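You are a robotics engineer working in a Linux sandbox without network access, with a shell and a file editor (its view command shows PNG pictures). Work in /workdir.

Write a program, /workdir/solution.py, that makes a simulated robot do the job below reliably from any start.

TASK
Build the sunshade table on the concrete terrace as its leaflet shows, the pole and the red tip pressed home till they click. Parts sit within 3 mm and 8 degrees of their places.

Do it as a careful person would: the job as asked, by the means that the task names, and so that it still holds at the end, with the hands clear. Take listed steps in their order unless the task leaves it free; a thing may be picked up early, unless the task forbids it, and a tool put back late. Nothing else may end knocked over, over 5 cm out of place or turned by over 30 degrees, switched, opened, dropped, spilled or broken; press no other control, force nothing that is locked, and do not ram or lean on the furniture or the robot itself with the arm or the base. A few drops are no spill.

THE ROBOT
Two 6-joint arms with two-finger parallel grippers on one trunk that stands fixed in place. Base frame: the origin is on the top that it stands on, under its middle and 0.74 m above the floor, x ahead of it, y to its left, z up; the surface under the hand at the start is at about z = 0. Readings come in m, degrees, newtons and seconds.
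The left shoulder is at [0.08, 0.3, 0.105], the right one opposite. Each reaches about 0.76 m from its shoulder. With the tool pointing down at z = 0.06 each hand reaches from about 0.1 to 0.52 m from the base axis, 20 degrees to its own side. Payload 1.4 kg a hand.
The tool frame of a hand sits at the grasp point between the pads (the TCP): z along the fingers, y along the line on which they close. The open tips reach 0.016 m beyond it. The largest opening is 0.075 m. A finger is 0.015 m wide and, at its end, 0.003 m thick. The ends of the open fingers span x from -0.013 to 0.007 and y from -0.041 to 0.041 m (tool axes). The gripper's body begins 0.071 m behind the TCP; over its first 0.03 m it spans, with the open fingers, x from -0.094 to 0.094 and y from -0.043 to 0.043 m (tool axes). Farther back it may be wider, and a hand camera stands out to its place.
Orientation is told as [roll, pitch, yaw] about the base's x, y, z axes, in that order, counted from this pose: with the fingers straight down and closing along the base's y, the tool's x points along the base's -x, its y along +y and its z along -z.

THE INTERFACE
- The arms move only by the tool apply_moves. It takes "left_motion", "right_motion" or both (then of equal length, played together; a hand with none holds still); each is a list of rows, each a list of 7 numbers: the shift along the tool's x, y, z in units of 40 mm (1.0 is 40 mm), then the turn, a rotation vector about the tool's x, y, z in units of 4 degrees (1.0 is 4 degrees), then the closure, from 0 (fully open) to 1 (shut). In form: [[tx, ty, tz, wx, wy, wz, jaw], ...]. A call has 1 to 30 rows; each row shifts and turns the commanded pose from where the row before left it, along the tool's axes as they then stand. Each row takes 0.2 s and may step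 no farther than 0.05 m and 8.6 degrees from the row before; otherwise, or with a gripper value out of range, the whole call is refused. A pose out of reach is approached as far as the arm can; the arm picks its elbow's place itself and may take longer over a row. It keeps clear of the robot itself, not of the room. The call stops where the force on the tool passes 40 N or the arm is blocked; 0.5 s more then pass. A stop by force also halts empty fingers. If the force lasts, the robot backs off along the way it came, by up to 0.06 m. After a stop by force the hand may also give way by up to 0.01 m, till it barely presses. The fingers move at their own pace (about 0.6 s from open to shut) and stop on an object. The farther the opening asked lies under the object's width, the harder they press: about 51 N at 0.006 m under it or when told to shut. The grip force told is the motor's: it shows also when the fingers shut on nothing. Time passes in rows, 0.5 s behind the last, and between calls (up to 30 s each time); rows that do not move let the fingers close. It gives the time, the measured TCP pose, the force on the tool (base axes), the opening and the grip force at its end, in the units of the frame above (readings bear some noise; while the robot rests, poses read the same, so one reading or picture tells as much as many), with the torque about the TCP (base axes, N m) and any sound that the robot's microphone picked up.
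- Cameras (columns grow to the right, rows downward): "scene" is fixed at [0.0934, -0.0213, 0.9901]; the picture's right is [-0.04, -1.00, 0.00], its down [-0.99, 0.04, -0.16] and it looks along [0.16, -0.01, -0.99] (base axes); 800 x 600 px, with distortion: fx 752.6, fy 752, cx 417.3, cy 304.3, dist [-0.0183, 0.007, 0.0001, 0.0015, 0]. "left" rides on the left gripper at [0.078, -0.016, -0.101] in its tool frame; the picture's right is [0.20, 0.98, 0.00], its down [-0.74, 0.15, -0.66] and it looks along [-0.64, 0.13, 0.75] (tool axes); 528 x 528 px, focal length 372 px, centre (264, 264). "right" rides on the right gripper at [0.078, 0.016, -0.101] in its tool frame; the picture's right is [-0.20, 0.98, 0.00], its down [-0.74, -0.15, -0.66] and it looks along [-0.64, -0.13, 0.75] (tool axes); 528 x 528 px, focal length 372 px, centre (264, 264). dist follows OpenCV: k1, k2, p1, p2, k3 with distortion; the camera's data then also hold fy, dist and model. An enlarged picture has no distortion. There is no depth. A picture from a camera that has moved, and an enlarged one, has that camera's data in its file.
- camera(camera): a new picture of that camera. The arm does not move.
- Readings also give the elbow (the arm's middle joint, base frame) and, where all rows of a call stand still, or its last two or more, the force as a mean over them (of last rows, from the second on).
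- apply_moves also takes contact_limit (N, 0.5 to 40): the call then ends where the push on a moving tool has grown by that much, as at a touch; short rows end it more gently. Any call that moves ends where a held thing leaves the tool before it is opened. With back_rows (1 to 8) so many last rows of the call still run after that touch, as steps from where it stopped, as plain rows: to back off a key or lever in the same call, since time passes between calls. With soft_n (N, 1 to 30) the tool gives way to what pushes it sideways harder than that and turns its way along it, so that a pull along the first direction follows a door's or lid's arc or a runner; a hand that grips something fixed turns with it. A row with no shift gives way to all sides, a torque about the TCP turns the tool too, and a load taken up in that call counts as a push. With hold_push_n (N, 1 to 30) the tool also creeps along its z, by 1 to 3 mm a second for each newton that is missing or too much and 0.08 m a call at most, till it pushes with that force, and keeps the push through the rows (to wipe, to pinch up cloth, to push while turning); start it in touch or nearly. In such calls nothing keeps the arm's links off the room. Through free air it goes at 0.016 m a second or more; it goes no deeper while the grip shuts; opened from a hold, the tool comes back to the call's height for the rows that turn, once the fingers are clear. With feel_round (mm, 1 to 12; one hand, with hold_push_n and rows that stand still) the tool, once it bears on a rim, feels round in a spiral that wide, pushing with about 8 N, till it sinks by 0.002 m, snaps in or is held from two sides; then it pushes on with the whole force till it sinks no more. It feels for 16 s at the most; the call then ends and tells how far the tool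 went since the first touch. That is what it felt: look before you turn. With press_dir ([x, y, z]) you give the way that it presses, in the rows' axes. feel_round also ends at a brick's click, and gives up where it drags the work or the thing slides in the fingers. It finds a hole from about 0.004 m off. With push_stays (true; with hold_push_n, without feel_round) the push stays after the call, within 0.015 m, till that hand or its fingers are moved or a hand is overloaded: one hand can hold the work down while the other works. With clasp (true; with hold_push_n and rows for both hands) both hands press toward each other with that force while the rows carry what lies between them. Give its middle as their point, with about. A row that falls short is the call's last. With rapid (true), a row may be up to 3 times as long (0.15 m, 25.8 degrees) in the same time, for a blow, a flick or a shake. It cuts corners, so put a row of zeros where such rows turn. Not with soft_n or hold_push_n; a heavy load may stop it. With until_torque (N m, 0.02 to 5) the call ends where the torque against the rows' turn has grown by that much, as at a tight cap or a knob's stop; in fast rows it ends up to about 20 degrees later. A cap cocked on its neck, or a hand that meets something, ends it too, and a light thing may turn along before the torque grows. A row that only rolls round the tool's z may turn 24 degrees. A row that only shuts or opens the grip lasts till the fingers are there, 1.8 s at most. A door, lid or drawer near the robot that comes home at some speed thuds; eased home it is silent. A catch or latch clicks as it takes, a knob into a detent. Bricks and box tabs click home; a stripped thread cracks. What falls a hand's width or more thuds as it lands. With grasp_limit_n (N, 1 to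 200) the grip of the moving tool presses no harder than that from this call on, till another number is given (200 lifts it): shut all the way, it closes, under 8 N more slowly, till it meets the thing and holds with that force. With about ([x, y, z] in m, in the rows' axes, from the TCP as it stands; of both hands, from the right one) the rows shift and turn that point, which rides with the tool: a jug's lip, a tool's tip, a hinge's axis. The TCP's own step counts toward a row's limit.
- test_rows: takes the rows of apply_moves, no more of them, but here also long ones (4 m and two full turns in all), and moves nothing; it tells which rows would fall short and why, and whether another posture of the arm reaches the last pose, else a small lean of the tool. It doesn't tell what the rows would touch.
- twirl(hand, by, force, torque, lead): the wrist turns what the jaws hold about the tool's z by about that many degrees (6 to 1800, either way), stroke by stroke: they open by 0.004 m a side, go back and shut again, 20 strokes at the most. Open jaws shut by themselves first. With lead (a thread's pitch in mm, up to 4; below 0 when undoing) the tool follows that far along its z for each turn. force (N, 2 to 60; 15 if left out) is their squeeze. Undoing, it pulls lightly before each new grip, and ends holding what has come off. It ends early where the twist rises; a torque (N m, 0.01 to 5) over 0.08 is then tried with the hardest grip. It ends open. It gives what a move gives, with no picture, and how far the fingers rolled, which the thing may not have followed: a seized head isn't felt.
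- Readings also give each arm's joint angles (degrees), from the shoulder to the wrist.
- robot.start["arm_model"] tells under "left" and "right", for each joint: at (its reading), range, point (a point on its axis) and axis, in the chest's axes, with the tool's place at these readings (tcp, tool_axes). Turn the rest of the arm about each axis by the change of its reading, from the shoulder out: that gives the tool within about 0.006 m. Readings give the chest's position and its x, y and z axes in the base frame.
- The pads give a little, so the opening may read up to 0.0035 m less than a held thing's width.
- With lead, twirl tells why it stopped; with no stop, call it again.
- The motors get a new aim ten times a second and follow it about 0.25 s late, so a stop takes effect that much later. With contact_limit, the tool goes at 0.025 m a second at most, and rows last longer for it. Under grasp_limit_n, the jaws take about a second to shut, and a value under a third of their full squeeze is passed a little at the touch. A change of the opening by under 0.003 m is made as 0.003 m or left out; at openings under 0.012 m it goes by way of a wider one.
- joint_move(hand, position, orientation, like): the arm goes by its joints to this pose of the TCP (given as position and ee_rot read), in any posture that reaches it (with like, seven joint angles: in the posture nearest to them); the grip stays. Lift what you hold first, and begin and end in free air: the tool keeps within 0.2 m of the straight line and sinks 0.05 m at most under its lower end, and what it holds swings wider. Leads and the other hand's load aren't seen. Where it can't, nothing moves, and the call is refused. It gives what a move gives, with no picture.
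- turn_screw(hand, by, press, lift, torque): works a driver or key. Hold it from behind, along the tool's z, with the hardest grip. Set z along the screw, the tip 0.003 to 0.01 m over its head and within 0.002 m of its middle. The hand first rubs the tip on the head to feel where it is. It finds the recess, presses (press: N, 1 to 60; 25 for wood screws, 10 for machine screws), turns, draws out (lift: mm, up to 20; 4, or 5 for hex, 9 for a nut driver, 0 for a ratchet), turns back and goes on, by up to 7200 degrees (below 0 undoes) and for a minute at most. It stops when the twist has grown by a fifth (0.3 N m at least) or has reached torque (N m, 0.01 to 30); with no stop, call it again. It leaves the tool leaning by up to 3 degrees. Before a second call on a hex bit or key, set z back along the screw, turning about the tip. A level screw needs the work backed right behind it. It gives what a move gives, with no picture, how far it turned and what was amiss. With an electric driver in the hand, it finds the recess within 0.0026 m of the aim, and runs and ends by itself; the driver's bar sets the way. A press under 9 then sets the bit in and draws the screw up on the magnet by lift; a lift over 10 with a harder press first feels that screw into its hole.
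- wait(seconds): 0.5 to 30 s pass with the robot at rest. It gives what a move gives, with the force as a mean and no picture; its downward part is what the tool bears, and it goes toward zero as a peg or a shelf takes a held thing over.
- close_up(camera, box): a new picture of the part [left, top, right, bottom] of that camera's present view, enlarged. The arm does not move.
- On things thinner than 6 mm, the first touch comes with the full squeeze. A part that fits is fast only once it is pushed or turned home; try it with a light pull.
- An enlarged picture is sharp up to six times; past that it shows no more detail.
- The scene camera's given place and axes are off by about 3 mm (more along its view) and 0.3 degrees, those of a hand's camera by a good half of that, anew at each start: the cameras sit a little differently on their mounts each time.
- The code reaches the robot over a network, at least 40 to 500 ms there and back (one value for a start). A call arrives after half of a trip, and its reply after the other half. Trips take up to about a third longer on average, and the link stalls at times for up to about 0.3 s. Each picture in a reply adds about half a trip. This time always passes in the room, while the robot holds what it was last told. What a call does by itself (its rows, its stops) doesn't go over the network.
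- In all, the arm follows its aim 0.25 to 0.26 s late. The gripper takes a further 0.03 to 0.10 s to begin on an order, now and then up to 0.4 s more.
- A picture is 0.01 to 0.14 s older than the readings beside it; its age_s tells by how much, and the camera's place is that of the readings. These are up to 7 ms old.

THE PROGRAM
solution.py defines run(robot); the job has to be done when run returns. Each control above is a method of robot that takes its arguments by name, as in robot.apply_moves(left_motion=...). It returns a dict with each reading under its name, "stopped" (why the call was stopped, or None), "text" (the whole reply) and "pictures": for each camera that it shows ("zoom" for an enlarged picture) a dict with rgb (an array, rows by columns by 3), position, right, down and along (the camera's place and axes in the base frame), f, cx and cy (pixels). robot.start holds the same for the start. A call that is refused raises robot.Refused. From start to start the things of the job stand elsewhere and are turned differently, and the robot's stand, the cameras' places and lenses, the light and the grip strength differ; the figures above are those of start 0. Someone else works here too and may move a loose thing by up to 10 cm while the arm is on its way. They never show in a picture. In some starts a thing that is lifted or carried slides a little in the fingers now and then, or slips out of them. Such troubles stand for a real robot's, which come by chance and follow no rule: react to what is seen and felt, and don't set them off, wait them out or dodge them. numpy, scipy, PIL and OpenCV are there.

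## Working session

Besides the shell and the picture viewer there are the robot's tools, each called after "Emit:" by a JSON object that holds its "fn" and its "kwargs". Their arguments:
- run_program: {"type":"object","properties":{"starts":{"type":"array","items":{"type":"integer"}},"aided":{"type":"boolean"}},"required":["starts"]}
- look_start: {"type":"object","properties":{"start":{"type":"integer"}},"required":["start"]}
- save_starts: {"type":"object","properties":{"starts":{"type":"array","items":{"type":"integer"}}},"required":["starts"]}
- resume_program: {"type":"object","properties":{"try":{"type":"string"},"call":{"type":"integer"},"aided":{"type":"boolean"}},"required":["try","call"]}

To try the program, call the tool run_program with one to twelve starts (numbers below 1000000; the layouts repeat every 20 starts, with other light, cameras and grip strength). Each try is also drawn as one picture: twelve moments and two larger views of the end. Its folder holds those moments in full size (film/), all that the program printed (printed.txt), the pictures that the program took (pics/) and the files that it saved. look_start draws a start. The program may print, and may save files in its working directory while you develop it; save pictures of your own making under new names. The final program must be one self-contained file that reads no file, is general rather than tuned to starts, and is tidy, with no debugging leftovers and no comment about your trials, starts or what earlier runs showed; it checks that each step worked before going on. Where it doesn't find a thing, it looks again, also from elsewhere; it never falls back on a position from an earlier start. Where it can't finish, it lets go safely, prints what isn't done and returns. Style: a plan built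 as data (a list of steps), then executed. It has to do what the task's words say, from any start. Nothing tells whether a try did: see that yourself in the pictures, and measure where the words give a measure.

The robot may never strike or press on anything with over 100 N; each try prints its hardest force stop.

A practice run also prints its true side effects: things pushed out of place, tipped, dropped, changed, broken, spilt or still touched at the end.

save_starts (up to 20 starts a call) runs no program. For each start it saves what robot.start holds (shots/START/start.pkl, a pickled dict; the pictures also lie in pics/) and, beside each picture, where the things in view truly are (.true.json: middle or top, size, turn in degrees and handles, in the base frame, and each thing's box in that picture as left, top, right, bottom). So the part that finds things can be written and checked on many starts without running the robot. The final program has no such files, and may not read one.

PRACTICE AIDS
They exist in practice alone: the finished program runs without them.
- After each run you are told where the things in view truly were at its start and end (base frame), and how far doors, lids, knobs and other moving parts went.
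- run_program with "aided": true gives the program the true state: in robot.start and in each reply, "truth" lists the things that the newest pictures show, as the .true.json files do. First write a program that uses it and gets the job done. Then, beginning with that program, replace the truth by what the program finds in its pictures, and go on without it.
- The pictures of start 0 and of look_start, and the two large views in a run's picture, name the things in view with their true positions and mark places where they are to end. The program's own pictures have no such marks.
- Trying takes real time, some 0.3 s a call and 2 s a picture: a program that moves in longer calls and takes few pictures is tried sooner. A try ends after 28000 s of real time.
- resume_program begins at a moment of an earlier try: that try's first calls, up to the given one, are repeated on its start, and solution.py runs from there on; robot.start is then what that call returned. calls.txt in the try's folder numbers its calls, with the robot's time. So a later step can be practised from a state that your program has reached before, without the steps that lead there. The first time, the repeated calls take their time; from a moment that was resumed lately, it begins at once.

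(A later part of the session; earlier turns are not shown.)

```bash
cd /workdir && cat src/80_build.py
```

```text
# ---------------------------------------------------------------- building

ATTEMPTS = 8


class Builder:
    """Carries out the steps of the plan."""

    def __init__(self, robot):
        self.bench = Bench(robot)
        self.room, self.finder, self.planner = self.bench.room, Finder(self.bench), Planner(self.bench)
        self.gauge = Gauge(self.bench, self.finder)
        self.misses, self.placed = 0, None

    def holder(self):
        return next((arm for arm in self.room.arms if arm.held), None)

    def clear_off(self, arm):
        """Rises straight up till the hand and what it holds are clear of everything."""
        tools = shift(z=np.arange(0, 170, 6) * MM) @ arm.tool
        q = arm.solve(tools)
        reachable = np.logical_and.accumulate(arm.chain.slack(q) > 1 * DEG)
        best = np.argmax(np.minimum(self.room.gap(arm, q), 12 * MM) + reachable)
        if not best:
            return
        if arm.held:
            left = arm.glide(tools[best], arm.in_hand[:3, 3], 1.2 * MM, 10 * MM, wriggles=3)
        else:
            left = arm.glide(tools[best], across=2.5 * MM, step=15 * MM)
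        if left > 6 * MM:
            raise Trouble('the %s hand does not come free' % arm.hand)

    def grip(self, pick):
        """Takes hold of a part, after a last look at it."""
        arm, part = pick.arm, pick.part
        part.pose = pick.part_pose
        grasp = inverse(part.pose) @ pick.tool
        width, rise = grip_width(part.shape, grasp), self.planner.headroom(part, part.pose, pick.tool)
        self.bench.rest(self.room.other(arm))
        arm.open(width + max(pick.spread, SPREADS[0]))
        self.room.travel(arm, arm.solve(shift(z=rise) @ pick.tool))
        if not self.gauge.before_grip(arm, part):
            part.pose = pick.part_pose
            if part is not self.placed and part.seat is None:
                part.lose()
            raise Trouble('the %s is no longer where it was' % part.name)
        if pick.spread < SPREADS[0]:
            arm.open(width + pick.spread)
        goal = part.pose @ grasp
        lowest = (carry(goal, FINGER[:, :3])[:, 2] - FINGER[:, 3]).min() - self.bench.ground(part.middle)
        goal = shift(z=max(0, 0.8 * MM - lowest)) @ goal
        across = min(1.5 * MM, pick.spread / 6)
        arm.settle(shift(z=arm.tool[2, 3] - goal[2, 3]) @ goal, across=across)
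        left = arm.glide(goal, across=across, step=12 * MM)
        if left > 4 * MM:
            raise Trouble('the hand does not get down to the %s' % part.name)
        with suppress(Trouble):
            arm.shut(part.kind.squeeze)
        log('  gripped', arm.hand, 'width %.1f of %.1f' % (arm.width / MM, width / MM), 'left %.1f' % (left / MM))  #D
        if not 0.85 * width - 2.5 * MM < arm.width < width + 3 * MM:
            arm.open(width + pick.spread)
            raise Trouble('the fingers did not close on the %s' % part.name)
        off_centre = (inverse(arm.tool) @ part.pose @ shift(z=grasp[2, 3]))[1, 3]
        part.pose = pose(place=-off_centre * arm.tool[:3, 1]) @ part.pose
        arm.hold(part)

    def let_go(self, arm, frame):
        """Opens the fingers, wider where there is room high on the pole, and draws back from a part left at a pose."""
        part = arm.held
        arm.relax(TOUCH / 2 if part.clicked else -TOUCH * (part.kind is TIP))
        arm.open(arm.width + (26 if frame[2, 3] > 80 * MM else 13) * MM)
        part.pose = frame
        self.clear_off(arm)

    def lay_down(self, arm, wanted=None):
        """Puts the held part down: at the pose wanted if it can, else wherever it goes best."""
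        part = arm.held
        frame, lift = self.planner.drop_off(arm, wanted)
        self.room.travel(arm, arm.solve(shift(z=30 * MM) @ lift @ frame @ inverse(arm.in_hand)))
        with suppress(Trouble):
            self.gauge.in_fingers(arm)
        goal, foot = lift @ frame @ inverse(arm.in_hand), arm.in_hand[:3, 3]
        slotted = part.kind is POLE and norm((frame - self.bench.held_by_board(POLE))[:3, 3]) < 1 * MM
        arm.settle(shift(z=20 * MM) @ goal, foot)
        left = arm.glide(shift(z=-2 * MM) @ goal, foot, (2 - slotted) * MM, 4 * MM, wriggles=slotted)
        if slotted and left > 8 * MM:
            raise Trouble('the pole does not go back into its stand')
        self.let_go(arm, frame)

    def take(self, pick):
        """Picks a part up, and lays it down again if the pick is to that end."""
        self.misses = 0
        self.grip(pick)
        self.clear_off(pick.arm)
        self.gauge.in_fingers(pick.arm)
        if pick.stop is not None:
            self.lay_down(pick.arm, pick.stop)

    def fetch(self, step):
        """Gets a step's part into a hand in such a way that it can be built in."""
        for _ in range(4):
            self.take(self.planner.plan(self.finder.survey(step.kind), step))
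            if self.holder():
                return
        raise Trouble('the %s does not come to lie as it should' % step.kind.name)

    def insert(self, arm, step):
        """Lines the held part up with its seat and lowers it."""
        part, helper = arm.held, self.room.other(arm)
        frame = self.planner.release(arm, step)
        hover = (POLE_TOP if step.on_pole else DECK) + HOVER

        def tool_for(height):
            return shift(z=height - frame[2, 3]) @ frame @ inverse(arm.in_hand)

        self.bench.rest(helper)
        self.room.travel(arm, arm.solve(tool_for(hover)))
        arm.settle(tool_for(hover), arm.in_hand[:3, 3])
        heights = hover + 25 * MM, hover, (hover + frame[2, 3]) / 2, frame[2, 3]
        self.gauge.line_up(arm, step, [arm.solve(tool_for(height)) for height in heights])
        entry = (arm.in_hand @ shift(z=hover - HOVER - step.mouth * MM))[:3, 3]
        arm.settle(tool_for(hover), entry, 1 * MM, 0.7 * DEG)
        arm.glide(tool_for(step.mouth * MM + 5 * MM), entry, 1 * MM, 5 * MM)
        lead = min(7, 0.6 * (step.mouth - step.seat[1])) * MM
        arm.glide(tool_for(step.mouth * MM - lead), entry, 0.6 * MM, 2 * MM, wriggles=1 if step.press else 2)
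        log('  entered, left %.1f' % (-arm.miss(tool_for(step.mouth * MM - lead), entry)[0][2] / MM))  #D
        self.gauge.check_entry(arm, step)
        strength = min(1, PRESS_LEVER / leverage(arm, arm.q))
        if step.press and (step.on_pole or strength == 1):
            self.press(arm, strength * step.press)
        else:
            line = shift(*-arm.miss(tool_for(frame[2, 3]), entry)[0][:2])
            stride = (6 if step.on_pole else 2) * MM
            arm.glide(line @ tool_for(frame[2, 3]), entry, 0.8 * MM, stride, wriggles=0 if step.press else 3)
        log('  lowered, left %.1f' % (-arm.miss(tool_for(frame[2, 3]), entry)[0][2] / MM), 'drop %.0f' % (frame[2, 3] / MM - step.seat[1]), 'lever %.0f' % (leverage(arm, arm.q) / MM))  #D
        if step.on_pole and not step.press and part.pose[2, 3] > POLE_TOP - 10 * MM:
            raise Trouble('the %s does not go down the pole' % part.name)
        self.placed = part
        self.let_go(arm, shift(z=step.seat[1] * MM - frame[2, 3]) @ frame)

    def press(self, arm, most):
        arm.shut(200)
        arm.held.clicked = arm.press(arm.in_hand[:3, 3], most)

    def press_from_above(self, part, step):
        """Takes a part that stands loose in its seat with the hand that can push best, and presses it."""
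        self.bench.rest()
        pick = self.planner.plan_press(part)
        self.grip(pick)
        log('  lever %.0f' % (leverage(pick.arm, pick.arm.q) / MM))  #D
        self.press(pick.arm, 39)
        self.let_go(pick.arm, self.bench.terrace.pose @ seat_of(step))

    def check(self, part, step):
        """Sees to it that a part let go at its seat sits there, pressed home if need be; then it counts as built."""
        off = np.eye(4) if part.clicked else self.gauge.inspect(part, step)
        if off is None:
            expected = part.pose
            part.lose()
            try:
                self.finder.survey(part.kind)
            finally:
                self.placed, part.pose = (part, expected) if part.pose is None else (None, part.pose)
            raise Trouble('the %s is not seen at its seat' % part.name)
        if step.press and not part.clicked and upright(off):
            self.press_from_above(part, step)
            if not part.clicked:
                raise Trouble('the %s has not clicked' % part.name)
        self.placed = None
        if not part.clicked and not seated(off, part.kind):
            self.take(self.planner.plan([part], step))
            raise Trouble('the %s did not sit as it should' % part.name)
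        true_seat(part)  #D
        part.seat = seat_of(step) @ spin(heading(off[:, 0]))
        part.pose = self.bench.terrace.pose @ part.seat

    def turn_true(self, part):
        """Turns a canopy on the pole by its hub, back to its place."""
        pick, seat = self.planner.plan_press(part), self.bench.terrace.pose @ part.seat
        arm = pick.arm
        self.grip(pick)
        angle = wrap(heading(seat[:, 0]) - heading(part.pose[:, 0]), part.kind.period * DEG)
        arm.relax(TOUCH / 2)
        arm.nudge(np.zeros(3), angle * EZ, arm.in_hand[:3, 3])
        log('  turning by %.1f' % (angle / DEG), 'got %.1f' % (wrap(heading(seat[:, 0]) - heading(part.pose[:, 0]), part.kind.period * DEG) / DEG))  #D
        self.let_go(arm, seat)

    def review(self):
        """Sees to a canopy that has been turned since it was built in; a canopy over it has to come off first."""
        self.bench.rest()
        top = self.bench.built()[-1:]
        for part in self.gauge.turned_canopies()[-1:]:
            if part.kind is LARGE_CANOPY and top[0].kind is SMALL_CANOPY:
                top[0].seat = None
                self.take(self.planner.plan(top, PLAN[-2]))
                if self.holder():
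                    self.lay_down(self.holder())
            else:
                self.turn_true(part)
            raise Trouble('the %s had been turned' % part.name)

    def attempt(self, step):
        """Carries a step on from where it stands; after two misses with one grasp, the part is taken anew."""
        arm = self.holder()
        if arm and (self.misses > 1 or arm.held.kind is not step.kind):
            self.lay_down(arm)
        elif arm:
            self.bench.rest()
            self.bench.follow_terrace()
        if not self.holder() and not self.placed:
            self.review()
            self.fetch(step)
        if self.holder():
            self.misses += 1
            self.insert(self.holder(), step)
        self.check(self.placed, step)

    def free_hand(self, arm, step):
        """Gets a hand into free air after a trouble; a part that has clicked or is stuck is left where it is."""
        part = arm.held
        if part and part.seat is not None:
            return self.let_go(arm, part.pose)
        with suppress(Trouble):
            arm.send([arm.aim] * 3)
            if part and arm.width < 0.5 * grip_width(part.shape, inverse(arm.in_hand)):
                part.lose()
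                arm.open(20 * MM)
            elif part and arm.clicked:
                part.clicked, self.placed = True, part
            if not arm.held or part is not self.placed:
                return self.clear_off(arm)
        if not arm.held:
            arm.open(arm.width + 8 * MM)
            return self.clear_off(arm)
        off = inverse(self.bench.terrace.pose @ seat_of(step)) @ part.pose
        entered = norm(off[:2, 3]) < 8 * MM and off[2, 3] < (step.mouth - step.seat[1]) * MM
        if entered or part is self.placed or part.lowest() < self.bench.ground(part.middle) + 15 * MM:
            self.placed = part if entered else self.placed
            self.let_go(arm, part.pose)

    def to_do(self):
        return PLAN[len(self.bench.built()):]

    def build(self):
        """Carries out the steps of the plan in their order, with several attempts at each, and reviews the work."""
        attempts = Counter()
        while True:
            step = (self.to_do() or PLAN[-1:])[0]
            if attempts[step.name] == ATTEMPTS:
                return
            self.planner.whim = attempts[step.name]
            attempts[step.name] += 1
            try:
                log('=====', step.name)  #D
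                if not self.to_do():
                    return self.review()
                self.attempt(step)
            except (Trouble, ValueError) as trouble:
                print('%s: %s' % (step.name, trouble))
                log('TROUBLE', trouble if isinstance(trouble, Trouble) else traceback.format_exc())  #D
                for arm in self.room.arms:
                    with suppress(Trouble):
                        self.free_hand(arm, step)

    def finish(self):
        """Puts down what a hand still holds, takes both hands away from the work and tells what isn't done."""
        arm, turned = self.holder(), []
        with suppress(Exception):
            if arm:
                self.lay_down(arm)
        with suppress(Exception):
            self.bench.rest()
            turned = self.gauge.turned_canopies()
        faults = [step.name for step in self.to_do()] + ['turning the %s true' % part.name for part in turned]
        print('Not done: ' + '; '.join(faults) if faults else 'The sunshade table is built.')


def run(robot):
    builder = Builder(robot)
    try:
        builder.bench.prepare()
        builder.build()
    except Exception as trouble:
        print('Cannot go on:', trouble)
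        log(traceback.format_exc())  #D
    builder.finish()
```

```bash
cd /workdir && cat src/42_arm.py src/25_kit.py
```

```text
def ball_row(a, b, radius, spacing):
    """Balls from a to b, all in mm."""
    n = int(np.ceil(norm(np.subtract(b, a)) / spacing)) + 1
    return np.c_[np.linspace(a, b, n), np.full(n, radius)] * MM


JAW = 75 * MM
PADS = shift(z=9 * MM)
FINGER = np.vstack([ball_row((back + r, r, z), (front - r, r, z), r, 1.5 * r + 3) for z, back, front, r in (
    (14, -8, 7, 2), (9, -12, 7, 2.6), (2, -18, 7, 3.4), (-6, -25, 7.5, 4.2), (-16, -34, 8, 5.2),
    (-28, -47, 9, 7), (-41, -68, 9, 9.5), (-57, -96, 10, 13))])
PALM = np.vstack([ball_row((-81, y, -71), (-3, y, -71), 14, 20) for y in (-29, 0, 29)] + [
    ball_row((-45, 0, -105), (-45, 0, -180), 32, 25), ball_row((-72, 0, -100), (-72, 0, -100), 24, 1),
    ball_row((-10, 0, -125), (66, 0, -116), 10, 13)])
LINKS = (ball_row((0, 0, 70), (0, 0, 264), 40, 45),
         np.vstack([ball_row((-5, 0, -5), (-45, 0, 5), 52, 50), ball_row((-58, 0, 25), (0, 0, 252), 38, 40)]),
         np.vstack([ball_row((0, 0, 30), (0, 0, 30), 38, 1), ball_row((-35, 0, 74), (-62, 0, 74), 36, 30)]))
# The fingers, and their ends most of all, may come closer to the work than the rest of an arm.
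NIMBLE = np.r_[np.ones(sum(map(len, LINKS)) + len(PALM) + 1), np.tile(np.where(FINGER[:, 2] > 0, 6, 2.5), 2)]
STIFFNESS = np.array([80, 80, 80, 10, 10, 10])
BACKLASH = 0.14 * DEG
TOUCH = 2.0
WRIGGLES = 2.5, 3.5, 5
# Expected size of an arm's errors: base pose, joint zeros, camera mount, backlash.
DOUBT = np.r_[np.array([15, 8, 8]) * MM, np.full(3, 1 * DEG), np.array([0.6, 0.5, 0.5, 4, 3, 3]) * DEG,
              np.full(3, 2 * MM), np.full(3, 0.2 * DEG), 0.4]


class Arm:
    """One arm: turns readings into true poses, and true poses into rows."""

    def __init__(self, robot, hand):
        self.robot, self.hand, self.chain = robot, hand, Chain(robot.start, hand)
        self.aim = self.reading = tool_reading(robot.start, hand)
        self.bracket = inverse(self.reading) @ camera_reading(robot.start['pictures'][hand])
        self.q = self.chain.joints(self.reading)
        self.column = ball_row((0, 0, -60), (0, 0, 5), 58, 70) + np.r_[self.chain.foot, 0]
        self.lag, self.closure, self.width, self.wrench = 0.0, 0.0, JAW, np.zeros(6)
        self.held, self.in_hand, self.clicked = None, None, False
        self.white, self.sightings, self.drift, self.stops = np.ones(3), [], np.eye(4), []
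        self.believe(np.zeros(len(DOUBT)))

    def believe(self, errors):
        self.errors, self.base = errors, twist(errors[:6])
        self.offsets, self.mount = errors[6:12], self.bracket @ twist(errors[12:18])

    def calibrate(self, camera, pivot, covariance):
        """Adds a camera pose measured round a pivot, and fits the arm's errors to all such."""
        noise = np.diag(np.r_[np.full(3, 0.4 * MM), np.full(3, 0.08 * DEG)] ** 2)
        weight = np.linalg.cholesky(np.linalg.inv(covariance + noise)).T
        self.sightings.append((self.q, self.lag, camera, pivot, weight))
        q, lag, camera, pivot, weight = map(np.array, zip(*self.sightings))

        def misfit(x):
            self.believe(x * DOUBT)
            off = inverse(pivot) @ self.tool_at(q, lag) @ self.mount @ inverse(camera) @ pivot
            return np.r_[(weight @ np.c_[off[:, :3, 3], turn_of(off[:, :3, :3])][..., None]).ravel(), x]

        self.drift = np.eye(4)
        self.believe(DOUBT * least_squares(misfit, self.errors / DOUBT, loss='soft_l1', f_scale=2, max_nfev=12).x)

    def frames(self, q, lag=0.0):
        q = q + self.offsets + np.multiply.outer(lag * (1 + self.errors[18]), np.eye(6)[0])
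        return [self.drift @ self.base @ frame for frame in self.chain.frames(q)]

    def tool_at(self, q, lag=0.0):
        return self.frames(q, lag)[-1]

    @property
    def tool(self):
        return self.tool_at(self.q, self.lag)

    def solve(self, tool):
        return self.chain.joints(inverse(self.drift @ self.base) @ tool) - self.offsets

    def balls(self, q, width, load=np.zeros((0, 3))):
        """Centres and radii of balls round the arm, and round a load's points in the tool's frame."""
        frames, finger = self.frames(q), FINGER + [0, width / 2, 0, 0]
        camera = np.r_[self.mount[:3, 3] - 13 * MM * self.mount[:3, 2], 20 * MM]
        hand = np.vstack([PALM, camera, finger, finger * [1, -1, 1, 1], np.c_[load, np.zeros(len(load))]])
        groups = [*zip(frames, LINKS), (frames[-1], hand)]
        return (np.concatenate([carry(frame, balls[:, :3]) for frame, balls in groups], -2),
                np.concatenate([balls[:, 3] for _, balls in groups]))

    def load(self):
        return carry(self.in_hand, self.held.shape.skin) if self.held else np.zeros((0, 3))

    def body(self, q=None):
        centres, radii = self.balls(self.q if q is None else q, self.width)
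        return Balls(np.vstack([np.c_[centres, radii], self.column]))

    def note(self, reading):
        q = self.chain.joints(reading)
        self.lag = np.clip(self.lag + self.q[0] - q[0], -BACKLASH, BACKLASH)
        self.reading, self.q = reading, q
        if self.held:
            self.held.pose = self.tool @ self.in_hand

    def hold(self, thing):
        self.held, self.in_hand = thing, inverse(self.tool) @ thing.pose

    def look(self, point=None, span=None):
        """A picture from the hand's camera once it is still, enlarged round a point if one is given."""
        for _ in range(3):
            before, whole = self.reading, View(self.robot.start['pictures'][self.hand], self.tool @ self.mount)
            picture = photograph(self.robot, self.hand, whole, point, span)
            self.note(camera_reading(picture) @ inverse(self.bracket))
            if norm((self.reading - before)[:3, 3]) < 0.8 * MM and abs(self.reading - before).max() < 0.5 * DEG:
                break
        return View(picture, self.tool @ self.mount, self.white)

    def trust(self, view):
        """Takes a fitted view of its own camera as the truth about where the hand is just now."""
        self.drift = view.pose @ inverse(self.tool @ self.mount) @ self.drift

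    def send(self, aims, **options):
        """Plays rows that lead the commanded pose through the aims, which are in the readings' terms."""
        for first in range(0, len(aims), 30):
            path = np.array([self.aim, *aims[first:first + 30]])
            steps = inverse(path[:-1]) @ path[1:]
            jaws = np.full(len(steps), self.closure)
            rows = np.c_[steps[:, :3, 3] / (40 * MM), turn_of(steps[:, :3, :3]) / (4 * DEG), jaws]
            try:
                reply = self.robot.apply_moves(**{self.hand + '_motion': rows.tolist()}, **options)
            except self.robot.Refused as refusal:
                raise Trouble('the %s arm refused a move: %s' % (self.hand, refusal))
            self.aim, self.width = path[-1], reply[self.hand + '_grip_width']
            self.wrench = np.r_[reply[self.hand + '_wrist_force'], reply[self.hand + '_ft_torque']]
            self.clicked |= any(sound in reply['text'].lower() for sound in ('click', 'snap'))
            self.note(tool_reading(reply, self.hand))
            heard(reply)  #D
            if reply['stopped'] or 'out of reach' in reply['text']:
                self.aim = self.reading
                self.stops.append(self.q)
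                raise Trouble('the %s arm was stopped: %s' % (self.hand, reply['stopped'] or 'out of reach'))

    def straight(self, aim, pace=20 * MM):
        """Aims that take the commanded pose straight to the last of them."""
        move, swing = aim[:3, 3] - self.aim[:3, 3], turn_of(self.aim[:3, :3].T @ aim[:3, :3])
        n = 1 + int(max(norm(move) / pace, norm(swing) / (5 * DEG)))
        share = np.arange(1, n + 1)[:, None] / n
        return pose(self.aim[:3, :3] @ turn(share * swing), self.aim[:3, 3] + share * move)

    def nudge(self, move, swing=np.zeros(3), point=np.zeros(3), pace=10 * MM):
        """Shifts the commanded pose and turns it about a point of the tool's frame."""
        pivot = pose(place=carry(self.aim, point[None])[0])
        self.send(self.straight(pivot @ twist(np.r_[move, swing]) @ inverse(pivot) @ self.aim, pace))

    def miss(self, goal, point):
        """What a point of the tool's frame lacks of where a goal pose has it, and the turn that the tool lacks."""
        return carry(goal - self.tool, point[None])[0], turn_of(goal[:3, :3] @ self.tool[:3, :3].T)

    def settle(self, goal, point=np.zeros(3), across=1.5 * MM, askew=1 * DEG):
        """Goes to a pose through free air, and works off what the soft joints leave of the move."""
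        for count in range(7):
            move, swing = self.miss(goal, point)
            if norm(move[:2]) < across and abs(move[2]) < 3 * MM and norm(swing) < askew:
                break
            gain = 0.75 if count else 1
            self.nudge(gain * move, gain * swing * (norm(swing) > 0.7 * askew), point)

    def glide(self, goal, point=np.zeros(3), across=1 * MM, step=6 * MM, wriggles=0):
        """Goes up or down to a pose in steps, each only while a point of the tool keeps to the plumb line.

        Gives the height that is left: more than a millimetre or so if something is in the way.
        A held part that sticks in a close fit is wriggled, up to so many times at one place.
        """
        way = np.sign(self.miss(goal, point)[0][2])
        least, unanswered, waited, tried = np.inf, 0.0, 0, 0
        for _ in range(200):
            move, swing = self.miss(goal, point)
            left = way * move[2]
            trace('glide', move / MM, swing / DEG, self.wrench[:3])  #D
            if left < least - 0.7 * MM:
                least, unanswered = left, 0.0
            if left < 1 * MM:
                break
            resistance = -way * self.wrench[2] - way
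            if unanswered > 22 * MM or resistance > (4 if unanswered > 5 * MM else 8):
                self.relax(way * TOUCH)
                if left < 3 * MM or tried == wriggles:
                    break
                self.wriggle(point, way * WRIGGLES[tried])
                move, unanswered, tried = self.miss(goal, point)[0], 0.0, tried + 1
                log('  wriggled from %.1f to' % (left / MM), move / MM)  #D
                if way * move[2] < left - 1.5 * MM:
                    goal, tried = shift(*-move[:2]) @ goal, 0
                continue
            waited = 0 if norm(move[:2]) < across * (1 + 0.15 * waited) else waited + 1
            advance = 0 if waited else np.clip(left, 1.5 * MM, step)
            unanswered += advance
            self.nudge(np.r_[0.75 * move[:2], way * advance], 0.3 * swing * (norm(swing) > 0.7 * DEG), point)
        return left

    def straining(self, aim, wrenches):
        """Aims, from a given one, at which the soft joints give the tool so much more force and torque."""
        return self.chain.tool(self.chain.joints(aim) + wrenches @ self.chain.jacobian(self.q) / STIFFNESS)

    def pushing(self, aim, forces, point):
        return self.straining(aim, np.concatenate([forces, np.cross(self.reading[:3, :3] @ point, forces)], -1))

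    def relax(self, push=0.0):
        """Takes the strain out of the joints, but for a push up or down, so that the hand stays put once free."""
        for _ in range(3):
            self.send([self.aim] * 4)
            trace('relax', self.wrench[:3], self.wrench[3:] * 10, self.tool[:3, 3] / MM)  #D
            excess = self.wrench + push * np.eye(6)[2]
            self.send(self.straight(self.straining(self.aim, 0.9 * excess)))
            if norm(excess[:3]) < 5:
                break

    def wriggle(self, point, push):
        """Pushes a point of the tool up or down with a force that leans every way in turn."""
        beat = np.arange(1, 23)
        lean = 0.65 * abs(push) * np.clip(np.minimum(beat - 1, 22 - beat) / 3, 0, 1)
        more = (push - np.sign(push) * TOUCH) * np.minimum(beat / 3, 1)
        forces = np.c_[lean * np.cos(beat * np.pi / 4), lean * np.sin(beat * np.pi / 4), more]
        self.send(self.pushing(self.aim, forces, point))
        self.relax(np.sign(push) * TOUCH)

    def press(self, point, most):
        """Presses a point of the tool straight down, harder and harder till something clicks; tells whether it did."""
        slack, start = self.straining(self.aim, self.wrench * [0.5, 0.5, 1, 0.5, 0.5, 0.5]), self.tool[2, 3]
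        for force in np.arange(6, most + 1, 3):
            self.send(self.straight(self.pushing(slack, -force * EZ, point), 4 * MM))
            trace('press', force, self.tool[:3, 3] / MM, self.wrench[:3])  #D
            if self.clicked or self.tool[2, 3] < start - 18 * MM:
                break
        self.relax(-TOUCH)
        return self.clicked

    def follow(self, route):
        """Goes through free air by a list of joint angles."""
        qs = np.vstack([np.linspace(a, b, 2 + int(abs(b - a).max() / (0.3 * DEG)))[1:]
                        for a, b in zip(route, route[1:])])
        tools = self.chain.tool(qs)
        steps = inverse(tools[:-1]) @ tools[1:]
        effort = np.maximum(norm(steps[:, :3, 3]) / (28 * MM), norm(turn_of(steps[:, :3, :3])) / (5.5 * DEG))
        effort = np.r_[0, np.cumsum(effort)]
        inner = np.linspace(0, effort[-1], 3 + int(effort[-1]))[1:-1]
        marks = np.r_[inner[0] / 2, inner, (inner[-1] + effort[-1]) / 2]
        self.drift = np.eye(4)
        aims = tools[np.searchsorted(effort, marks)]
        self.send([*self.straight(aims[0]), *aims[1:], tools[-1]])

    def open(self, width):
        self.held, self.closure = None, np.clip(1 - width / JAW, 0, 1)
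        self.send([self.aim])

    def shut(self, force):
        self.closure, self.clicked = 1.0, False
        self.send([self.aim], grasp_limit_n=force)


def photograph(robot, camera, whole, point, span):
    """A camera's picture; with a point, the part of its whole view that spans so much round it."""
    if point is not None:
        half = max(whole.size[0] / 12, 0.5 * span * whole.focal / norm(point - whole.eye))
        half = np.minimum(half * whole.size / whole.size[1], whole.size / 2)
        middle = np.clip(whole.pixels(point), half, whole.size - half)
        box = [int(v) for v in np.r_[middle - half, middle + half]]
        return robot.close_up(camera=camera, box=box)['pictures']['zoom']
    return robot.camera(camera=camera)['pictures'][camera]


# ---------------------------------------------------------------- the kit
# The terrace and what stands about it are given in the frame of the site: on the table
# under the terrace's middle, x toward the leaflet, y along the work board.

COLOURS = {  # hue and its spread in degrees, least and most saturation, least brightness
    'yellow': (46, 10, 0.56, 2, 0.14), 'white': (0, 400, -0.02, 0.3, 0.14), 'wood': (36, 12, 0.33, 0.85, 0.14),
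    'blue': (207, 25, 0.25, 2, 0.14), 'pink': (339, 17, 0.26, 0.8, 0.14), 'lavender': (305, 80, 0.008, 0.22, 0.14),
    'red': (4, 15, 0.52, 2, 0.04)}
SURFACES = ('table', 'board', 'terrace')
DECK = 24 * MM
POLE_TOP = 157 * MM
WELL = 48 * MM
POINTS = 9
BORE = 4.45
HUB = 8.95


def terrace_marks():
    lines = [segment((x, -67 * MM, DECK), (x, 67 * MM, DECK), 4 * MM, 1) for x in np.arange(-40, 41, 20) * MM]
    lines += [segment((-52 * MM, y, DECK), (52 * MM, y, DECK), 4 * MM, 1) for y in np.arange(-50, 51, 20) * MM]
    lines, rims = np.vstack(lines), []
    for y, radius in (-WELL, 13.7 * MM), (0, 5.8 * MM), (WELL, 13.7 * MM):
        lines = lines[np.hypot(lines[:, 0], lines[:, 1] - y) > radius + 3 * MM]
        rims.append(circle(radius, DECK, y))
    return rims + [lines]


def canopy(radius, notch_height, shoulder, height, colour):
    angles = np.arange(2 * POINTS) * np.pi / POINTS
    radii = np.tile([radius, 0.87 * radius], POINTS)
    star = np.c_[radii * np.cos(angles), radii * np.sin(angles), np.tile([0.7, notch_height], POINTS)]
    return Lathe([(radius, 0.5), (0.87 * radius, notch_height - 0.3), (HUB, shoulder), (HUB, height)],
                 [(HUB, shoulder), (HUB, height), (BORE, height)], [(colour, 3, height + 1)], star)


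def tube(radius, height, colour):
    rings = [(r, z) for r in (BORE, radius) for z in (0, height)]
    return Lathe([(radius, 0), (radius, height)], rings, [(colour, -1, height + 1)])


TERRACE = Box((-55, -70, 6), (55, 70, 24), marks=terrace_marks())
BOARD = Box((-110, -300, 0), (130, 300, 6), 10)
STAND = Box((35, 222, 6), (75, 262, 24))
POLE_ROOM = Lathe([(4, 0), (18, 147)])
PEG = Lathe([(3.5, 0), (3.5, 10)])
PEGS = (-50, 135, 6), (-50, 205, 6), (50, 150, 6)
BOARD_COLOUR = np.array([186, 186, 172])
TABLE = Box((-2000, -2000, -50), (2000, 2000, 0), 1000)
WALL = Box((370, -2000, 0), (500, 2000, 2000), 1000)
POOLSIDE = Box((-90, -800, 0), (200, -480, 95), 1000)
OTHER_LEAFLET = Box((130, -1200, 0), (500, -440, 280), 1000)
LEAFLET = Box((0, -210, -3), (305, 210, 0), 8)
LEAFLET_ROOM = Box((-5, -220, -15), (312, 220, 4), 1000)
LEAFLET_SLOPE = 60 * DEG
CLUTTER = Box((140, -500, 0), (700, 500, 60), 1000)
ARM_FOOT = Box((-50, -130, 0), (50, 130, 58), 1000)
BOOM = Box((-300, -55, 0), (55, 55, 1000), 1000)


class Kind(namedtuple('Kind', 'name shape holds squeeze leans pointed two_way holder', defaults=(False, False, None))):
    """A kind of part.

    holds: (height on the part's axis, place along the fingers) in mm, best first.  squeeze: grip force in N.
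    leans: the tilts in degrees at which it can rest.  pointed: its rim is a star, so that its turn matters.
    two_way: both ends are alike.  holder: where the board keeps it, in mm.
    """

    @property
    def period(self):
        """A turn in degrees after which it looks the same."""
        return 360 // POINTS if self.pointed else 10


STOOL = Kind('stool', Lathe([(10.9, 0), (12, 1.2), (12, 28.9), (14, 29), (14, 35.5), (12.5, 37)],
                            [(12, 1.2), (12, 28.9), (14, 29), (13.6, 36.3)], [('white', -1, 27), ('yellow', 29.5, 38)]),
             holds=[(33, 7), (33, 10), (14, 7)], squeeze=20, leans=(0, 86, 180))
POLE = Kind('bamboo pole', Lathe([(3, 0), (4, 1), (4, 146), (3, 147)], colours=[('wood', -1, 148)]),
            holds=[(134, 5), (110, 13)], squeeze=40, leans=(90, 0), holder=(55, 242, 10))
SHORT_SLEEVE = Kind('short blue sleeve', tube(8, 30, 'blue'),
                    holds=[(21, 7), (21, 11), (21, 13)], squeeze=12, leans=(0, 90), two_way=True)
LONG_SLEEVE = Kind('long pink sleeve', tube(8, 50, 'pink'),
                   holds=[(40, 7), (38, 11), (38, 13)], squeeze=12, leans=(0, 90), two_way=True)
TABLE_TOP = Kind('round table top', tube(27.8, 8, 'wood'),
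                 holds=[(4, 10), (9, 8), (11.5, 8)], squeeze=20, leans=(0,), two_way=True, holder=(50, 150, 11))
LARGE_CANOPY = Kind('large canopy', canopy(64, 3.4, 25.6, 42.3, 'lavender'),
                    holds=[(37, 9), (38, 12)], squeeze=12, leans=(0,), pointed=True)
SMALL_CANOPY = Kind('small canopy', canopy(34, 2, 13.5, 28.3, 'pink'),
                    holds=[(23, 9), (24, 12)], squeeze=12, leans=(0,), pointed=True)
TIP = Kind('red tip', Lathe([(7, 0), (7, 15), (3.9, 20), (1, 21)],
                            [(4.3, 0), (7, 0), (7, 15), (3.9, 20)], [('red', -1, 22)]),
           holds=[(11, 12), (9, 13), (8, 15), (13, 12), (12, 14.5)], squeeze=20, leans=(0, 90))


class Part(Thing):
    """A part of the kit; seat is its pose on the terrace once it is built in."""

    def __init__(self, kind):
        super().__init__(kind.name, kind.shape)
        self.kind, self.seat, self.last_foot = kind, None, np.zeros(3)
        self.colour, self.clicked, self.propped = kind.shape.colours[-1][0], False, False

    def lose(self):
        self.pose, self.last_foot = None, self.pose[:3, 3]

    def ends(self, frame):
        """A pose, and the same with its ends swapped; neither if it would stand on its head."""
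        swapped = frame @ shift(z=self.shape.height) @ pose(about(1, np.pi))
        return [end for end in (frame, swapped) if end[2, 2] > -0.5]

    @property
    def pivot(self):
        """The frame that it rocks about: at its foot if it stands, else at its middle."""
        return self.pose if self.pose[2, 2] > 0.7 else pose(self.pose[:3, :3], self.middle)

    @property
    def size(self):
        return norm(self.shape.high - self.shape.low)

    def lowest(self, frames=None):
        """The height of its lowest point, at its own pose or at others."""
        return carry(self.pose if frames is None else frames, self.shape.skin)[..., 2].min(-1)

    def resting(self, leans=None):
        """Its poses at rest, or at other tilts, on the level z = 0, with its middle over the origin."""
        frames = []
        for lean in leans or self.kind.leans:
            period = (180 if self.kind.two_way else 360) if lean % 180 else self.kind.period
            count = period // (4 if self.size > 0.09 else 10) | 1  # odd, so that no two are half a turn apart
            turns = np.arange(count) * period / count * DEG
            leaning = pose(about(1, lean * DEG)) @ shift(z=-self.shape.height / 2)
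            frames += list(shift(z=-self.lowest(leaning)) @ spin(turns) @ leaning)
        return np.array(frames)

    def leeway(self, shift_mm, tilt_deg):
        """Play for a fit: shifts along the base's axes, tilts and, for a canopy, its turn."""
        return [play([self], self.pivot, 0, (tilt_deg, tilt_deg, 4 * self.kind.pointed)),
                play([self], pose(place=self.middle), shift_mm, 0)]

    def rockings(self, pivot, tilts, ways=8, first=0.0):
        """Its pose, and that pose with its axis tilted every way about a point by each of some degrees."""
        tilt, way = combine(np.array(tilts) * DEG, first + np.arange(ways) * 2 * np.pi / ways)
        hinge = pose(self.pose[:3, :3], pivot)
        tilted = hinge @ spin(way) @ pose(about(1, tilt)) @ spin(-way) @ inverse(hinge) @ self.pose
        return np.array([self.pose, *tilted])

    def leanings(self, eye, tilts):
        """Its rockings about its middle, toward and away from an eye among others; a canopy's are also turned."""
        frames = self.rockings(self.middle, tilts, first=heading(carry(inverse(self.pose), eye[None])[0]))
        most = len(tilts) // 2 * self.kind.pointed
        return (frames[:, None] @ spin(np.arange(-most, most + 1) * tilts[0] * DEG)).reshape(-1, 4, 4)


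# ---------------------------------------------------------------- the plan
# seat: y and z of the part's foot on the terrace, in mm.  mouth: the foot's height when the fit begins.
# on_pole: it goes over the pole, not into the terrace.  press: it is pressed till it clicks, with up to so many N.

Step = namedtuple('Step', 'name kind seat mouth on_pole press', defaults=(False, 0))

PLAN = [
    Step('stool into the left well', STOOL, (48, 10.5), 24),
    Step('stool into the right well', STOOL, (-48, 10.5), 24),
    Step('pole into the terrace', POLE, (0, 10), 24, press=39),
    Step('short sleeve onto the pole', SHORT_SLEEVE, (0, 24), 157, on_pole=True),
    Step('table top onto the pole', TABLE_TOP, (0, 54), 157, on_pole=True),
    Step('long sleeve onto the pole', LONG_SLEEVE, (0, 62), 157, on_pole=True),
    Step('large canopy onto the pole', LARGE_CANOPY, (0, 88), 133, on_pole=True),
    Step('small canopy onto the pole', SMALL_CANOPY, (0, 118), 145, on_pole=True),
    Step('red tip onto the pole', TIP, (0, 147.5), 157, on_pole=True, press=24),
]
```

```bash
cd /workdir && cat src/70_grasp.py src/50_room.py
```

```text
# ---------------------------------------------------------------- choosing grasps
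# A grasp is the tool's pose in the part's frame.  A round part looks the same after a turn about its axis,
# so a grasp stands for all its turns, and the turn is chosen anew for picking up and for putting down.

TILTS = np.arange(-180, 180, 7.5) * DEG
DROPS = np.array([60, 45, 32, 22, 14, 7, 0]) * MM
HOVER = 12 * MM
PRESS_LEVER = 140 * MM
SPREADS = np.array([20, 11, 6]) * MM
CARES = 1, 0.5, 0.15
Grasps = namedtuple('Grasps', 'poses cost')
Pick = namedtuple('Pick', 'cost part arm part_pose tool spread stop', defaults=(None,) * 6)


def grasps_of(kind):
    """All grasps at which only the pads meet the part."""
    hold, tilt, turns = combine(range(len(kind.holds)), TILTS, np.arange(0, kind.period, 10) * DEG)
    height, depth = np.array(kind.holds)[hold].T * MM
    poses = shift(z=height) @ spin(turns) @ pose(about(1, np.pi - tilt)) @ shift(z=-depth)
    body, gaps = Thing('part', kind.shape, np.eye(4)), []
    for grasp in poses:
        finger = FINGER + [0, grip_width(kind.shape, grasp) / 2 + 2.5 * MM, 0, 0]
        balls = np.vstack([PALM, finger, finger * [1, -1, 1, 1]])
        gaps.append(body.gap(carry(grasp, balls[:, :3])[None], balls[:, 3], NIMBLE[-len(balls):])[0])
    keep = np.array(gaps) > 5 * MM
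    return Grasps(poses[keep], 0.8 * hold[keep] + (8 * MM / np.array(gaps)[keep]) ** 2)


def grip_width(shape, grasp):
    """A shape's width where the fingers meet it."""
    return shape.width((grasp @ PADS)[..., 2, 3].clip(2 * MM, shape.height - 2 * MM))


def leverage(arm, q):
    """The lever on the soft wrist joints of a push straight down."""
    frames = arm.frames(q)
    return norm(frames[-1][..., :2, 3] - frames[2][..., :2, 3])


class Planner:
    """Finds the hand and the grasp that bring a part from where it is to where it should be.

    whim is how much chance has a say, so that another attempt goes another way.
    care is the share of the usual margins that is kept; it is less where nothing else will do.
    """

    def __init__(self, bench):
        self.bench, self.room, self.whim, self.care = bench, bench.room, 0, 1
        self.grasps = {part: grasps_of(part.kind) for part in self.room.parts}

    def headroom(self, part, frame, tool):
        """How far a tool has to rise to have its fingers clear of a part at a pose, and the part off the pole."""
        rise = np.maximum(carry(frame, part.shape.skin)[:, 2].max() - tool[..., 2, 3] + 28 * MM, 30 * MM)
        threaded = part.kind is not POLE and norm((frame - self.bench.terrace.pose)[:2, 3]) < 6 * MM
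        return np.maximum(rise, POLE_TOP + HOVER - frame[2, 3]) if threaded else rise

    def turned(self, part, frame, grasps):
        return frame @ spin(np.arange(0, 360, part.kind.period) * DEG) @ grasps[:, None]

    def strain(self, arm, part, frame, tools, rises, spread):
        """The cost of each tool pose at each rise over a part at a pose; infinite from where it can't be reached.

        spread is how much wider than the part the fingers have to open.
        """
        cost = np.full((len(rises), *tools.shape[:2]), np.inf)
        care = self.care
        live = (care * abs(tools[..., 2, 1]) < 0.2) & (tools[..., 2, 2] < 0.35)
        widths = np.round(grip_width(part.shape, inverse(frame) @ tools), 3)
        close = [thing for thing in self.room.things() if thing.name in SURFACES or thing in self.bench.built()]
        for level, rise in enumerate(rises):
            q = arm.solve(shift(z=rise) @ tools)
            live &= arm.chain.usable(q, care) & (q[..., 2] > (12 + 20 * care) * DEG)
            for width in np.unique(widths[live]):
                these = live & (widths == width)
                gap = self.room.gap(arm, q[these], min(width + spread, JAW), np.zeros((0, 3)), [part], close)
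                live[these] = gap > care * 5 * MM
                cost[level][these] = (10 * MM / gap.clip(1 * MM)) ** 2
            awkward = (q[..., 4] / (45 * DEG)) ** 2 + (8 * DEG / arm.chain.slack(q).clip(DEG)) ** 2
            awkward += sum(20 * np.exp(-(norm((q - stop) * LEVER) / 0.07) ** 2) for stop in arm.stops)
            cost[level] = np.where(live, cost[level] + awkward, np.inf)
        return np.maximum.accumulate(cost)

    def hidden(self, part, frame, eyes):
        """For each of some eyes, whether another part hides the middle of a part at a pose."""
        middle = Thing(part.name, part.shape, frame).middle
        near = [other for other in self.room.parts if other is not part and other.pose is not None
                and 0 < other.gap(middle[None, None], 0, limit=0.15)[0] < 0.15]
        return np.any([other.hides(middle, eyes) for other in near], 0)

    def on_table(self, arm, part, frame, grasps, spread=SPREADS[0], press=False):
        """For each grasp: the cost and the tool's pose at its best turn, with the part at rest at a pose."""
        tools = self.turned(part, frame, grasps)
        rise = self.headroom(part, frame, tools)
        short = (1 - self.care) * 2.5 * MM  # at a pinch, the fingers may come to rest on something just before the end
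        cost = self.strain(arm, part, frame, tools, [rise, rise / 2, short], spread)[-1]
        live = np.isfinite(cost)
        cost[live] += 8 * self.hidden(part, frame, (shift(z=rise) @ tools @ arm.mount)[live][:, :3, 3])
        if press:
            cost += (leverage(arm, arm.solve(tools)) / (20 * MM)) ** 2
        else:
            cost += (np.arccos(np.clip(-tools[..., 2, 2], -1, 1)) / (40 * DEG)) ** 2
        return cost.min(1), tools[range(len(tools)), cost.argmin(1)]

    def on_seat(self, arm, part, step, grasps):
        """For each grasp: the cost, and the tool's pose where it lets the part go at or over its seat."""
        seat = self.bench.terrace.pose @ seat_of(step)
        tools = self.turned(part, seat, grasps)
        travel = (step.mouth - step.seat[1]) * MM
        drops = DROPS[DROPS < travel - 10 * MM] if step.on_pole and not step.press else np.zeros(1)
        rises = [self.headroom(part, seat, tools), *np.arange(travel, drops[0], -25 * MM), *drops]
        cost = self.strain(arm, part, seat, tools, rises, 12 * MM)[-len(drops):] + drops[:, None, None] / (12 * MM)
        if step.press:
            cost += (leverage(arm, arm.solve(tools)) / (30 * MM)) ** 2
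        if step.on_pole and part.shape.radius < 30 * MM:  # the hand's camera should see the pole beside the part
            cost += 4 * (unit(carry(grasps, arm.mount[None, :3, 3]))[..., 2] > 0.85)
        cost = cost.swapaxes(0, 1).reshape(len(grasps), -1)
        drop, turns = np.unravel_index(cost.argmin(1), (len(drops), tools.shape[1]))
        return cost.min(1), shift(z=drops[drop]) @ tools[range(len(tools)), turns]

    def pick(self, part, frame, afterwards, spreads=SPREADS, press=False):
        """The best way to pick a part up at a pose, given each arm's cost of what follows with each grasp."""
        grasps, best = self.grasps[part], Pick(np.inf)
        ends = part.ends(frame) if part.kind.two_way else [frame]
        for narrow, spread in enumerate(spreads):
            for end in ends if best.cost > 4 * narrow + 2 else ():
                for arm, later in afterwards.items():
                    keep = np.isfinite(later)
                    if keep.any():
                        cost, tools = self.on_table(arm, part, end, grasps.poses[keep], spread, press)
                        cost += later[keep] + grasps.cost[keep] + 4 * narrow
                        cost += self.whim * (self.room.random.random(len(cost)) + self.room.random.random())
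                        if cost.min() < best.cost:
                            best = Pick(cost.min(), part, arm, end, tools[cost.argmin()], spread)
        return best

    def free_places(self, part):
        """Places on the table or the board at which a part may be left: first the near, the roomy and the even."""
        spots = np.transpose(combine(np.arange(0.2, 0.5, 0.02), np.arange(-0.36, 0.37, 0.02), 0.0))
        room = np.hypot(part.shape.radius, part.shape.height / 2) + 8 * MM
        rim = room * about(2, np.arange(8) * np.pi / 4)[:, :, 0]
        levels = np.array([[self.bench.ground(spot + to) for to in rim] for spot in spots])
        spots[:, 2] = levels.max(1)
        gaps = np.min([thing.gap(spots[:, None] + 5 * MM * EZ, room) for thing in self.room.things()
                       if thing is not part and thing.name not in ('table', 'board')], 0)
        order = np.argsort(norm(spots - part.middle) - 4 * gaps.clip(0, 45 * MM) + 100 * np.ptp(levels, axis=1))
        chosen = []
        for i in order[gaps[order] > 5 * MM]:
            if all(norm(spots[i] - spot) > 0.09 for spot in chosen):
                chosen.append(spots[i])
        return pose(place=np.array(chosen).reshape(-1, 3))

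    def put_aside(self, part, leans):
        """Poses with some tilts at which a part touches down on a free place nearby."""
        frames = part.resting(leans)
        return [frame for place in self.free_places(part)[:4]
                for frame in place @ frames[::1 + len(frames) // 14]]

    def stopovers(self, part):
        """Poses at which a part may be laid down for a while; for the pole, in the first attempts, its stand too."""
        if part.kind is POLE:
            return self.put_aside(part, [90]) + [self.bench.held_by_board(POLE)] * (self.whim < 4)
        return self.put_aside(part, [lean for lean in part.kind.leans if lean < 180])

    def drop_off(self, arm, wanted):
        """A pose for the held part and the lift over it at which to let go: as wanted, else at rest, else aslant."""
        part, grasp = arm.held, inverse(arm.in_hand)[None]
        aslant = [self.put_aside(part, [lean]) for lean in ((65, 40, 0) if part.kind is POLE else (25, 50))]
        for frames in [] if wanted is None else [wanted], self.stopovers(part), *aslant:
            for lift, self.care in zip(shift(z=np.array([0, 2, 5, 12, 30]) * MM), (0.4, 0.3, 0.2, 0.1, 0.1)):
                options = [self.on_table(arm, part, lift @ frame, grasp, SPREADS[1]) for frame in frames]
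                cost, tools = min(options, key=lambda option: option[0][0], default=([np.inf], None))
                if np.isfinite(cost[0]):
                    return inverse(lift) @ tools[0] @ arm.in_hand, lift
        raise Trouble('there is no room to put the %s down' % part.name)

    def release(self, arm, step):
        """The pose at or over its seat at which the held part is to be let go."""
        for self.care in 0.4, 0.05:
            cost, tools = self.on_seat(arm, arm.held, step, inverse(arm.in_hand)[None])
            if np.isfinite(cost[0]):
                return tools[0] @ arm.in_hand
        raise Trouble('the %s sits badly in the fingers' % arm.held.name)

    def plan_press(self, part):
        """The pick of a part in its seat from which a hand can push best."""
        anyhow = {arm: np.zeros(len(self.grasps[part].poses)) for arm in self.room.arms}
        for self.care in CARES:
            best = self.pick(part, part.pose, anyhow, press=True)
            if best.arm:
                return best
        raise Trouble('no hand reaches the %s from above' % part.name)

    def plan(self, parts, step):
        """The best pick of one of some parts for a step."""
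        for self.care in CARES:
            best = min((self.way_for(part, step) for part in parts), key=lambda pick: pick.cost)
            if best.arm:
                return best
        for part in parts:
            part.lose()
        raise Trouble('no grasp reaches the %s' % step.kind.name)

    def way_for(self, part, step):
        """The best pick of a part; its stop, if it has one, is a pose to lay the part down at on the way."""
        grasps = self.grasps[part].poses
        seating = {arm: self.on_seat(arm, part, step, grasps)[0] for arm in self.room.arms}
        best = self.pick(part, part.pose, seating)
        log('plan', part.name, best.arm and best.arm.hand, '%.1f' % best.cost)  #D
        for frame in self.stopovers(part) if best.cost > 12 else ():
            onward = 4 + self.pick(part, frame, seating, SPREADS[:1]).cost
            if onward < best.cost - 1:
                first = self.pick(part, part.pose, {arm: onward + self.on_table(arm, part, frame, grasps)[0]
                                                    for arm in self.room.arms})
                if first.cost < best.cost:
                    best = first._replace(stop=frame)
                    log('  via', frame[:3, 3] / MM, frame[:3, 2], first.arm.hand, '%.1f, onward %.1f' % (first.cost, onward))  #D
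            if best.cost < 12:
                break
        return best


def seat_of(step):
    return shift(0, *np.array(step.seat) * MM) @ spin(-90 * DEG)

# ---------------------------------------------------------------- planning

LEVER = np.array([0.4, 0.4, 0.35, 0.28, 0.2, 0.1])
SIGHT = unit(np.array([0, -0.38, 1]))


class Room:
    """What the arms have to keep clear of, and ways through it."""

    def __init__(self, arms):
        self.arms, self.fixed, self.parts, self.bounds, self.haunts = arms, [], [], [], {}
        self.random = np.random.default_rng(0)

    def things(self):
        return self.fixed + [part for part in self.parts if part.pose is not None]

    def obstacles(self):
        """The things, the bounds, and the room that a part which isn't located may take up."""
        return self.things() + self.bounds + [haunt for part, haunt in self.haunts.items() if part.pose is None]

    def blockers(self):
        return self.things() + [arm.body() for arm in self.arms]

    def other(self, arm):
        return self.arms[1 - self.arms.index(arm)]

    def gap(self, arm, q, width=None, load=None, skip=(), close=(), partner=None):
        """The arm's clearance at each of the joint angles q: from things, itself and the other arm.

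        close are things that the fingers may all but touch.
        partner is a list of joint angles that the other arm may have; left out, it stays as it is.
        """
        centres, radii = arm.balls(q, arm.width if width is None else width, arm.load() if load is None else load)
        low, high = centres.min((0, 1)), centres.max((0, 1))
        reach = ((low + high)[None, None] / 2, norm(high - low) / 2 + 80 * MM)
        nimble = np.r_[NIMBLE, np.ones(len(radii) - len(NIMBLE))]
        gaps = [thing.gap(centres, radii, nimble if thing in close else 1) for thing in self.obstacles()
                if thing is not arm.held and thing not in skip and thing.gap(*reach)[0] < 10 * MM]
        coarse = np.flatnonzero((radii > 12 * MM) | (np.arange(len(radii)) % 6 == 0))
        centres, radii = centres[:, coarse], radii[coarse]
        other = self.other(arm)
        for angles in [other.q] if partner is None else partner:
            body = other.body(angles)
            keep = (body.radii > 12 * MM) | (np.arange(len(body.radii)) % 6 == 0)
            gaps.append(apart(centres, radii, body.centres[keep], body.radii[keep]) - 15 * MM)
        upper, hand = len(LINKS[0]), sum(map(len, LINKS))
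        for near in (centres[:, :upper], radii[:upper] + 6 * MM), (arm.column[:, :3], arm.column[:, 3] + 30 * MM):
            gaps.append(3 * apart(centres[:, hand:], radii[hand:], *near))
        return np.min([*gaps, arm.chain.outreach(q) - 45 * MM], 0)

    def route(self, arm, goal, margin):
        """A list of joint angles that leads the arm to the goal, by two trees that grow together."""
        ends = np.array([arm.q, goal])
        spare = self.gap(arm, ends) - 3 * MM

        def free(a, b):
            q = np.linspace(a, b, 2 + int(norm((b - a) * LEVER) / (10 * MM)))
            need = np.minimum(margin, (spare + 0.15 * norm((q[:, None] - ends) * LEVER)).min(1))
            return q, np.logical_and.accumulate(self.gap(arm, q) >= need)

        def grow(tree, target):
            near = min(tree, key=lambda way: norm((way[-1] - target) * LEVER))
            q, clear = free(near[-1], target)
            if clear.sum() > 2 or clear.all():
                tree.append(near + [target if clear.all() else q[clear][-2]])
            return clear.all()

        trees = [[ends[0]]], [[ends[1]]]
        low, high = arm.chain.low + 8 * DEG, arm.chain.high - 8 * DEG
        joined = grow(trees[0], goal)
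        for count in range(500):
            if joined:
                break
            spread = min(0.05 + 0.004 * count, 0.3) / LEVER
            target = ends[0] + self.random.random() * (goal - ends[0]) + self.random.normal(0, spread)
            grow(trees[count % 2], np.clip(target, low, high))
            joined = grow(trees[1 - count % 2], trees[count % 2][-1][-1])
        if not joined:
            raise Trouble('no free way for the %s arm' % arm.hand)
        way = trees[0][-1] + trees[1][-1][-2::-1]
        for _ in range(25 if len(way) > 2 else 0):
            i, j = np.sort(self.random.choice(len(way) - 1, 2, replace=False))
            a, b = (way[k] + self.random.random() * (way[k + 1] - way[k]) for k in (i, j))
            if free(a, b)[1].all():
                way = way[:i + 1] + [a, b] + way[j + 1:]
        return way

    def travel(self, arm, goal, margin=18 * MM):
        if abs(goal - arm.q).max() > 1.5 * DEG:
            arm.follow(self.route(arm, goal, margin))

    def outlooks(self, arm, point, distances, margin, partner=None):
        """Free joint angles from which the hand's camera sees a point past the fingers, and its poses."""
        yaw, pitch, side, roll = self.random.uniform((-90, 85, -55, -110), (90, 205, 55, 110), (30000, 4)).T * DEG
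        axes = about(2, heading(point - arm.chain.foot) + yaw) @ about(1, pitch) @ about(0, side) @ about(2, roll)
        axes = axes @ arm.mount[:3, :3]
        cameras = pose(axes, point - self.random.uniform(*distances, (len(axes), 1)) * (axes @ SIGHT))
        q = arm.solve(cameras @ inverse(arm.mount))
        keep = np.flatnonzero(arm.chain.usable(q) & (cameras[:, 2, 3] > point[2] + 10 * MM))
        if len(keep):
            cells = np.rint(4 * unit(cameras[keep, :3, 3] - point) + 4).astype(int) @ [81, 9, 1]
            keep = keep[np.argsort(np.bincount(cells)[cells] * self.random.random(len(keep)))[:700]]
            keep = keep[self.gap(arm, q[keep], partner=partner) > margin]
        return q[keep], cameras[keep]


def apart(centres, radii, others, other_radii):
    """The least clearance of each set of balls from other balls."""
    squares = ((centres ** 2).sum(-1)[..., None] + (others ** 2).sum(-1)[..., None, :]
               - 2 * centres @ np.swapaxes(others, -1, -2))
    return (np.sqrt(np.maximum(squares, 0)) - radii[:, None] - other_radii).min((-2, -1))
```

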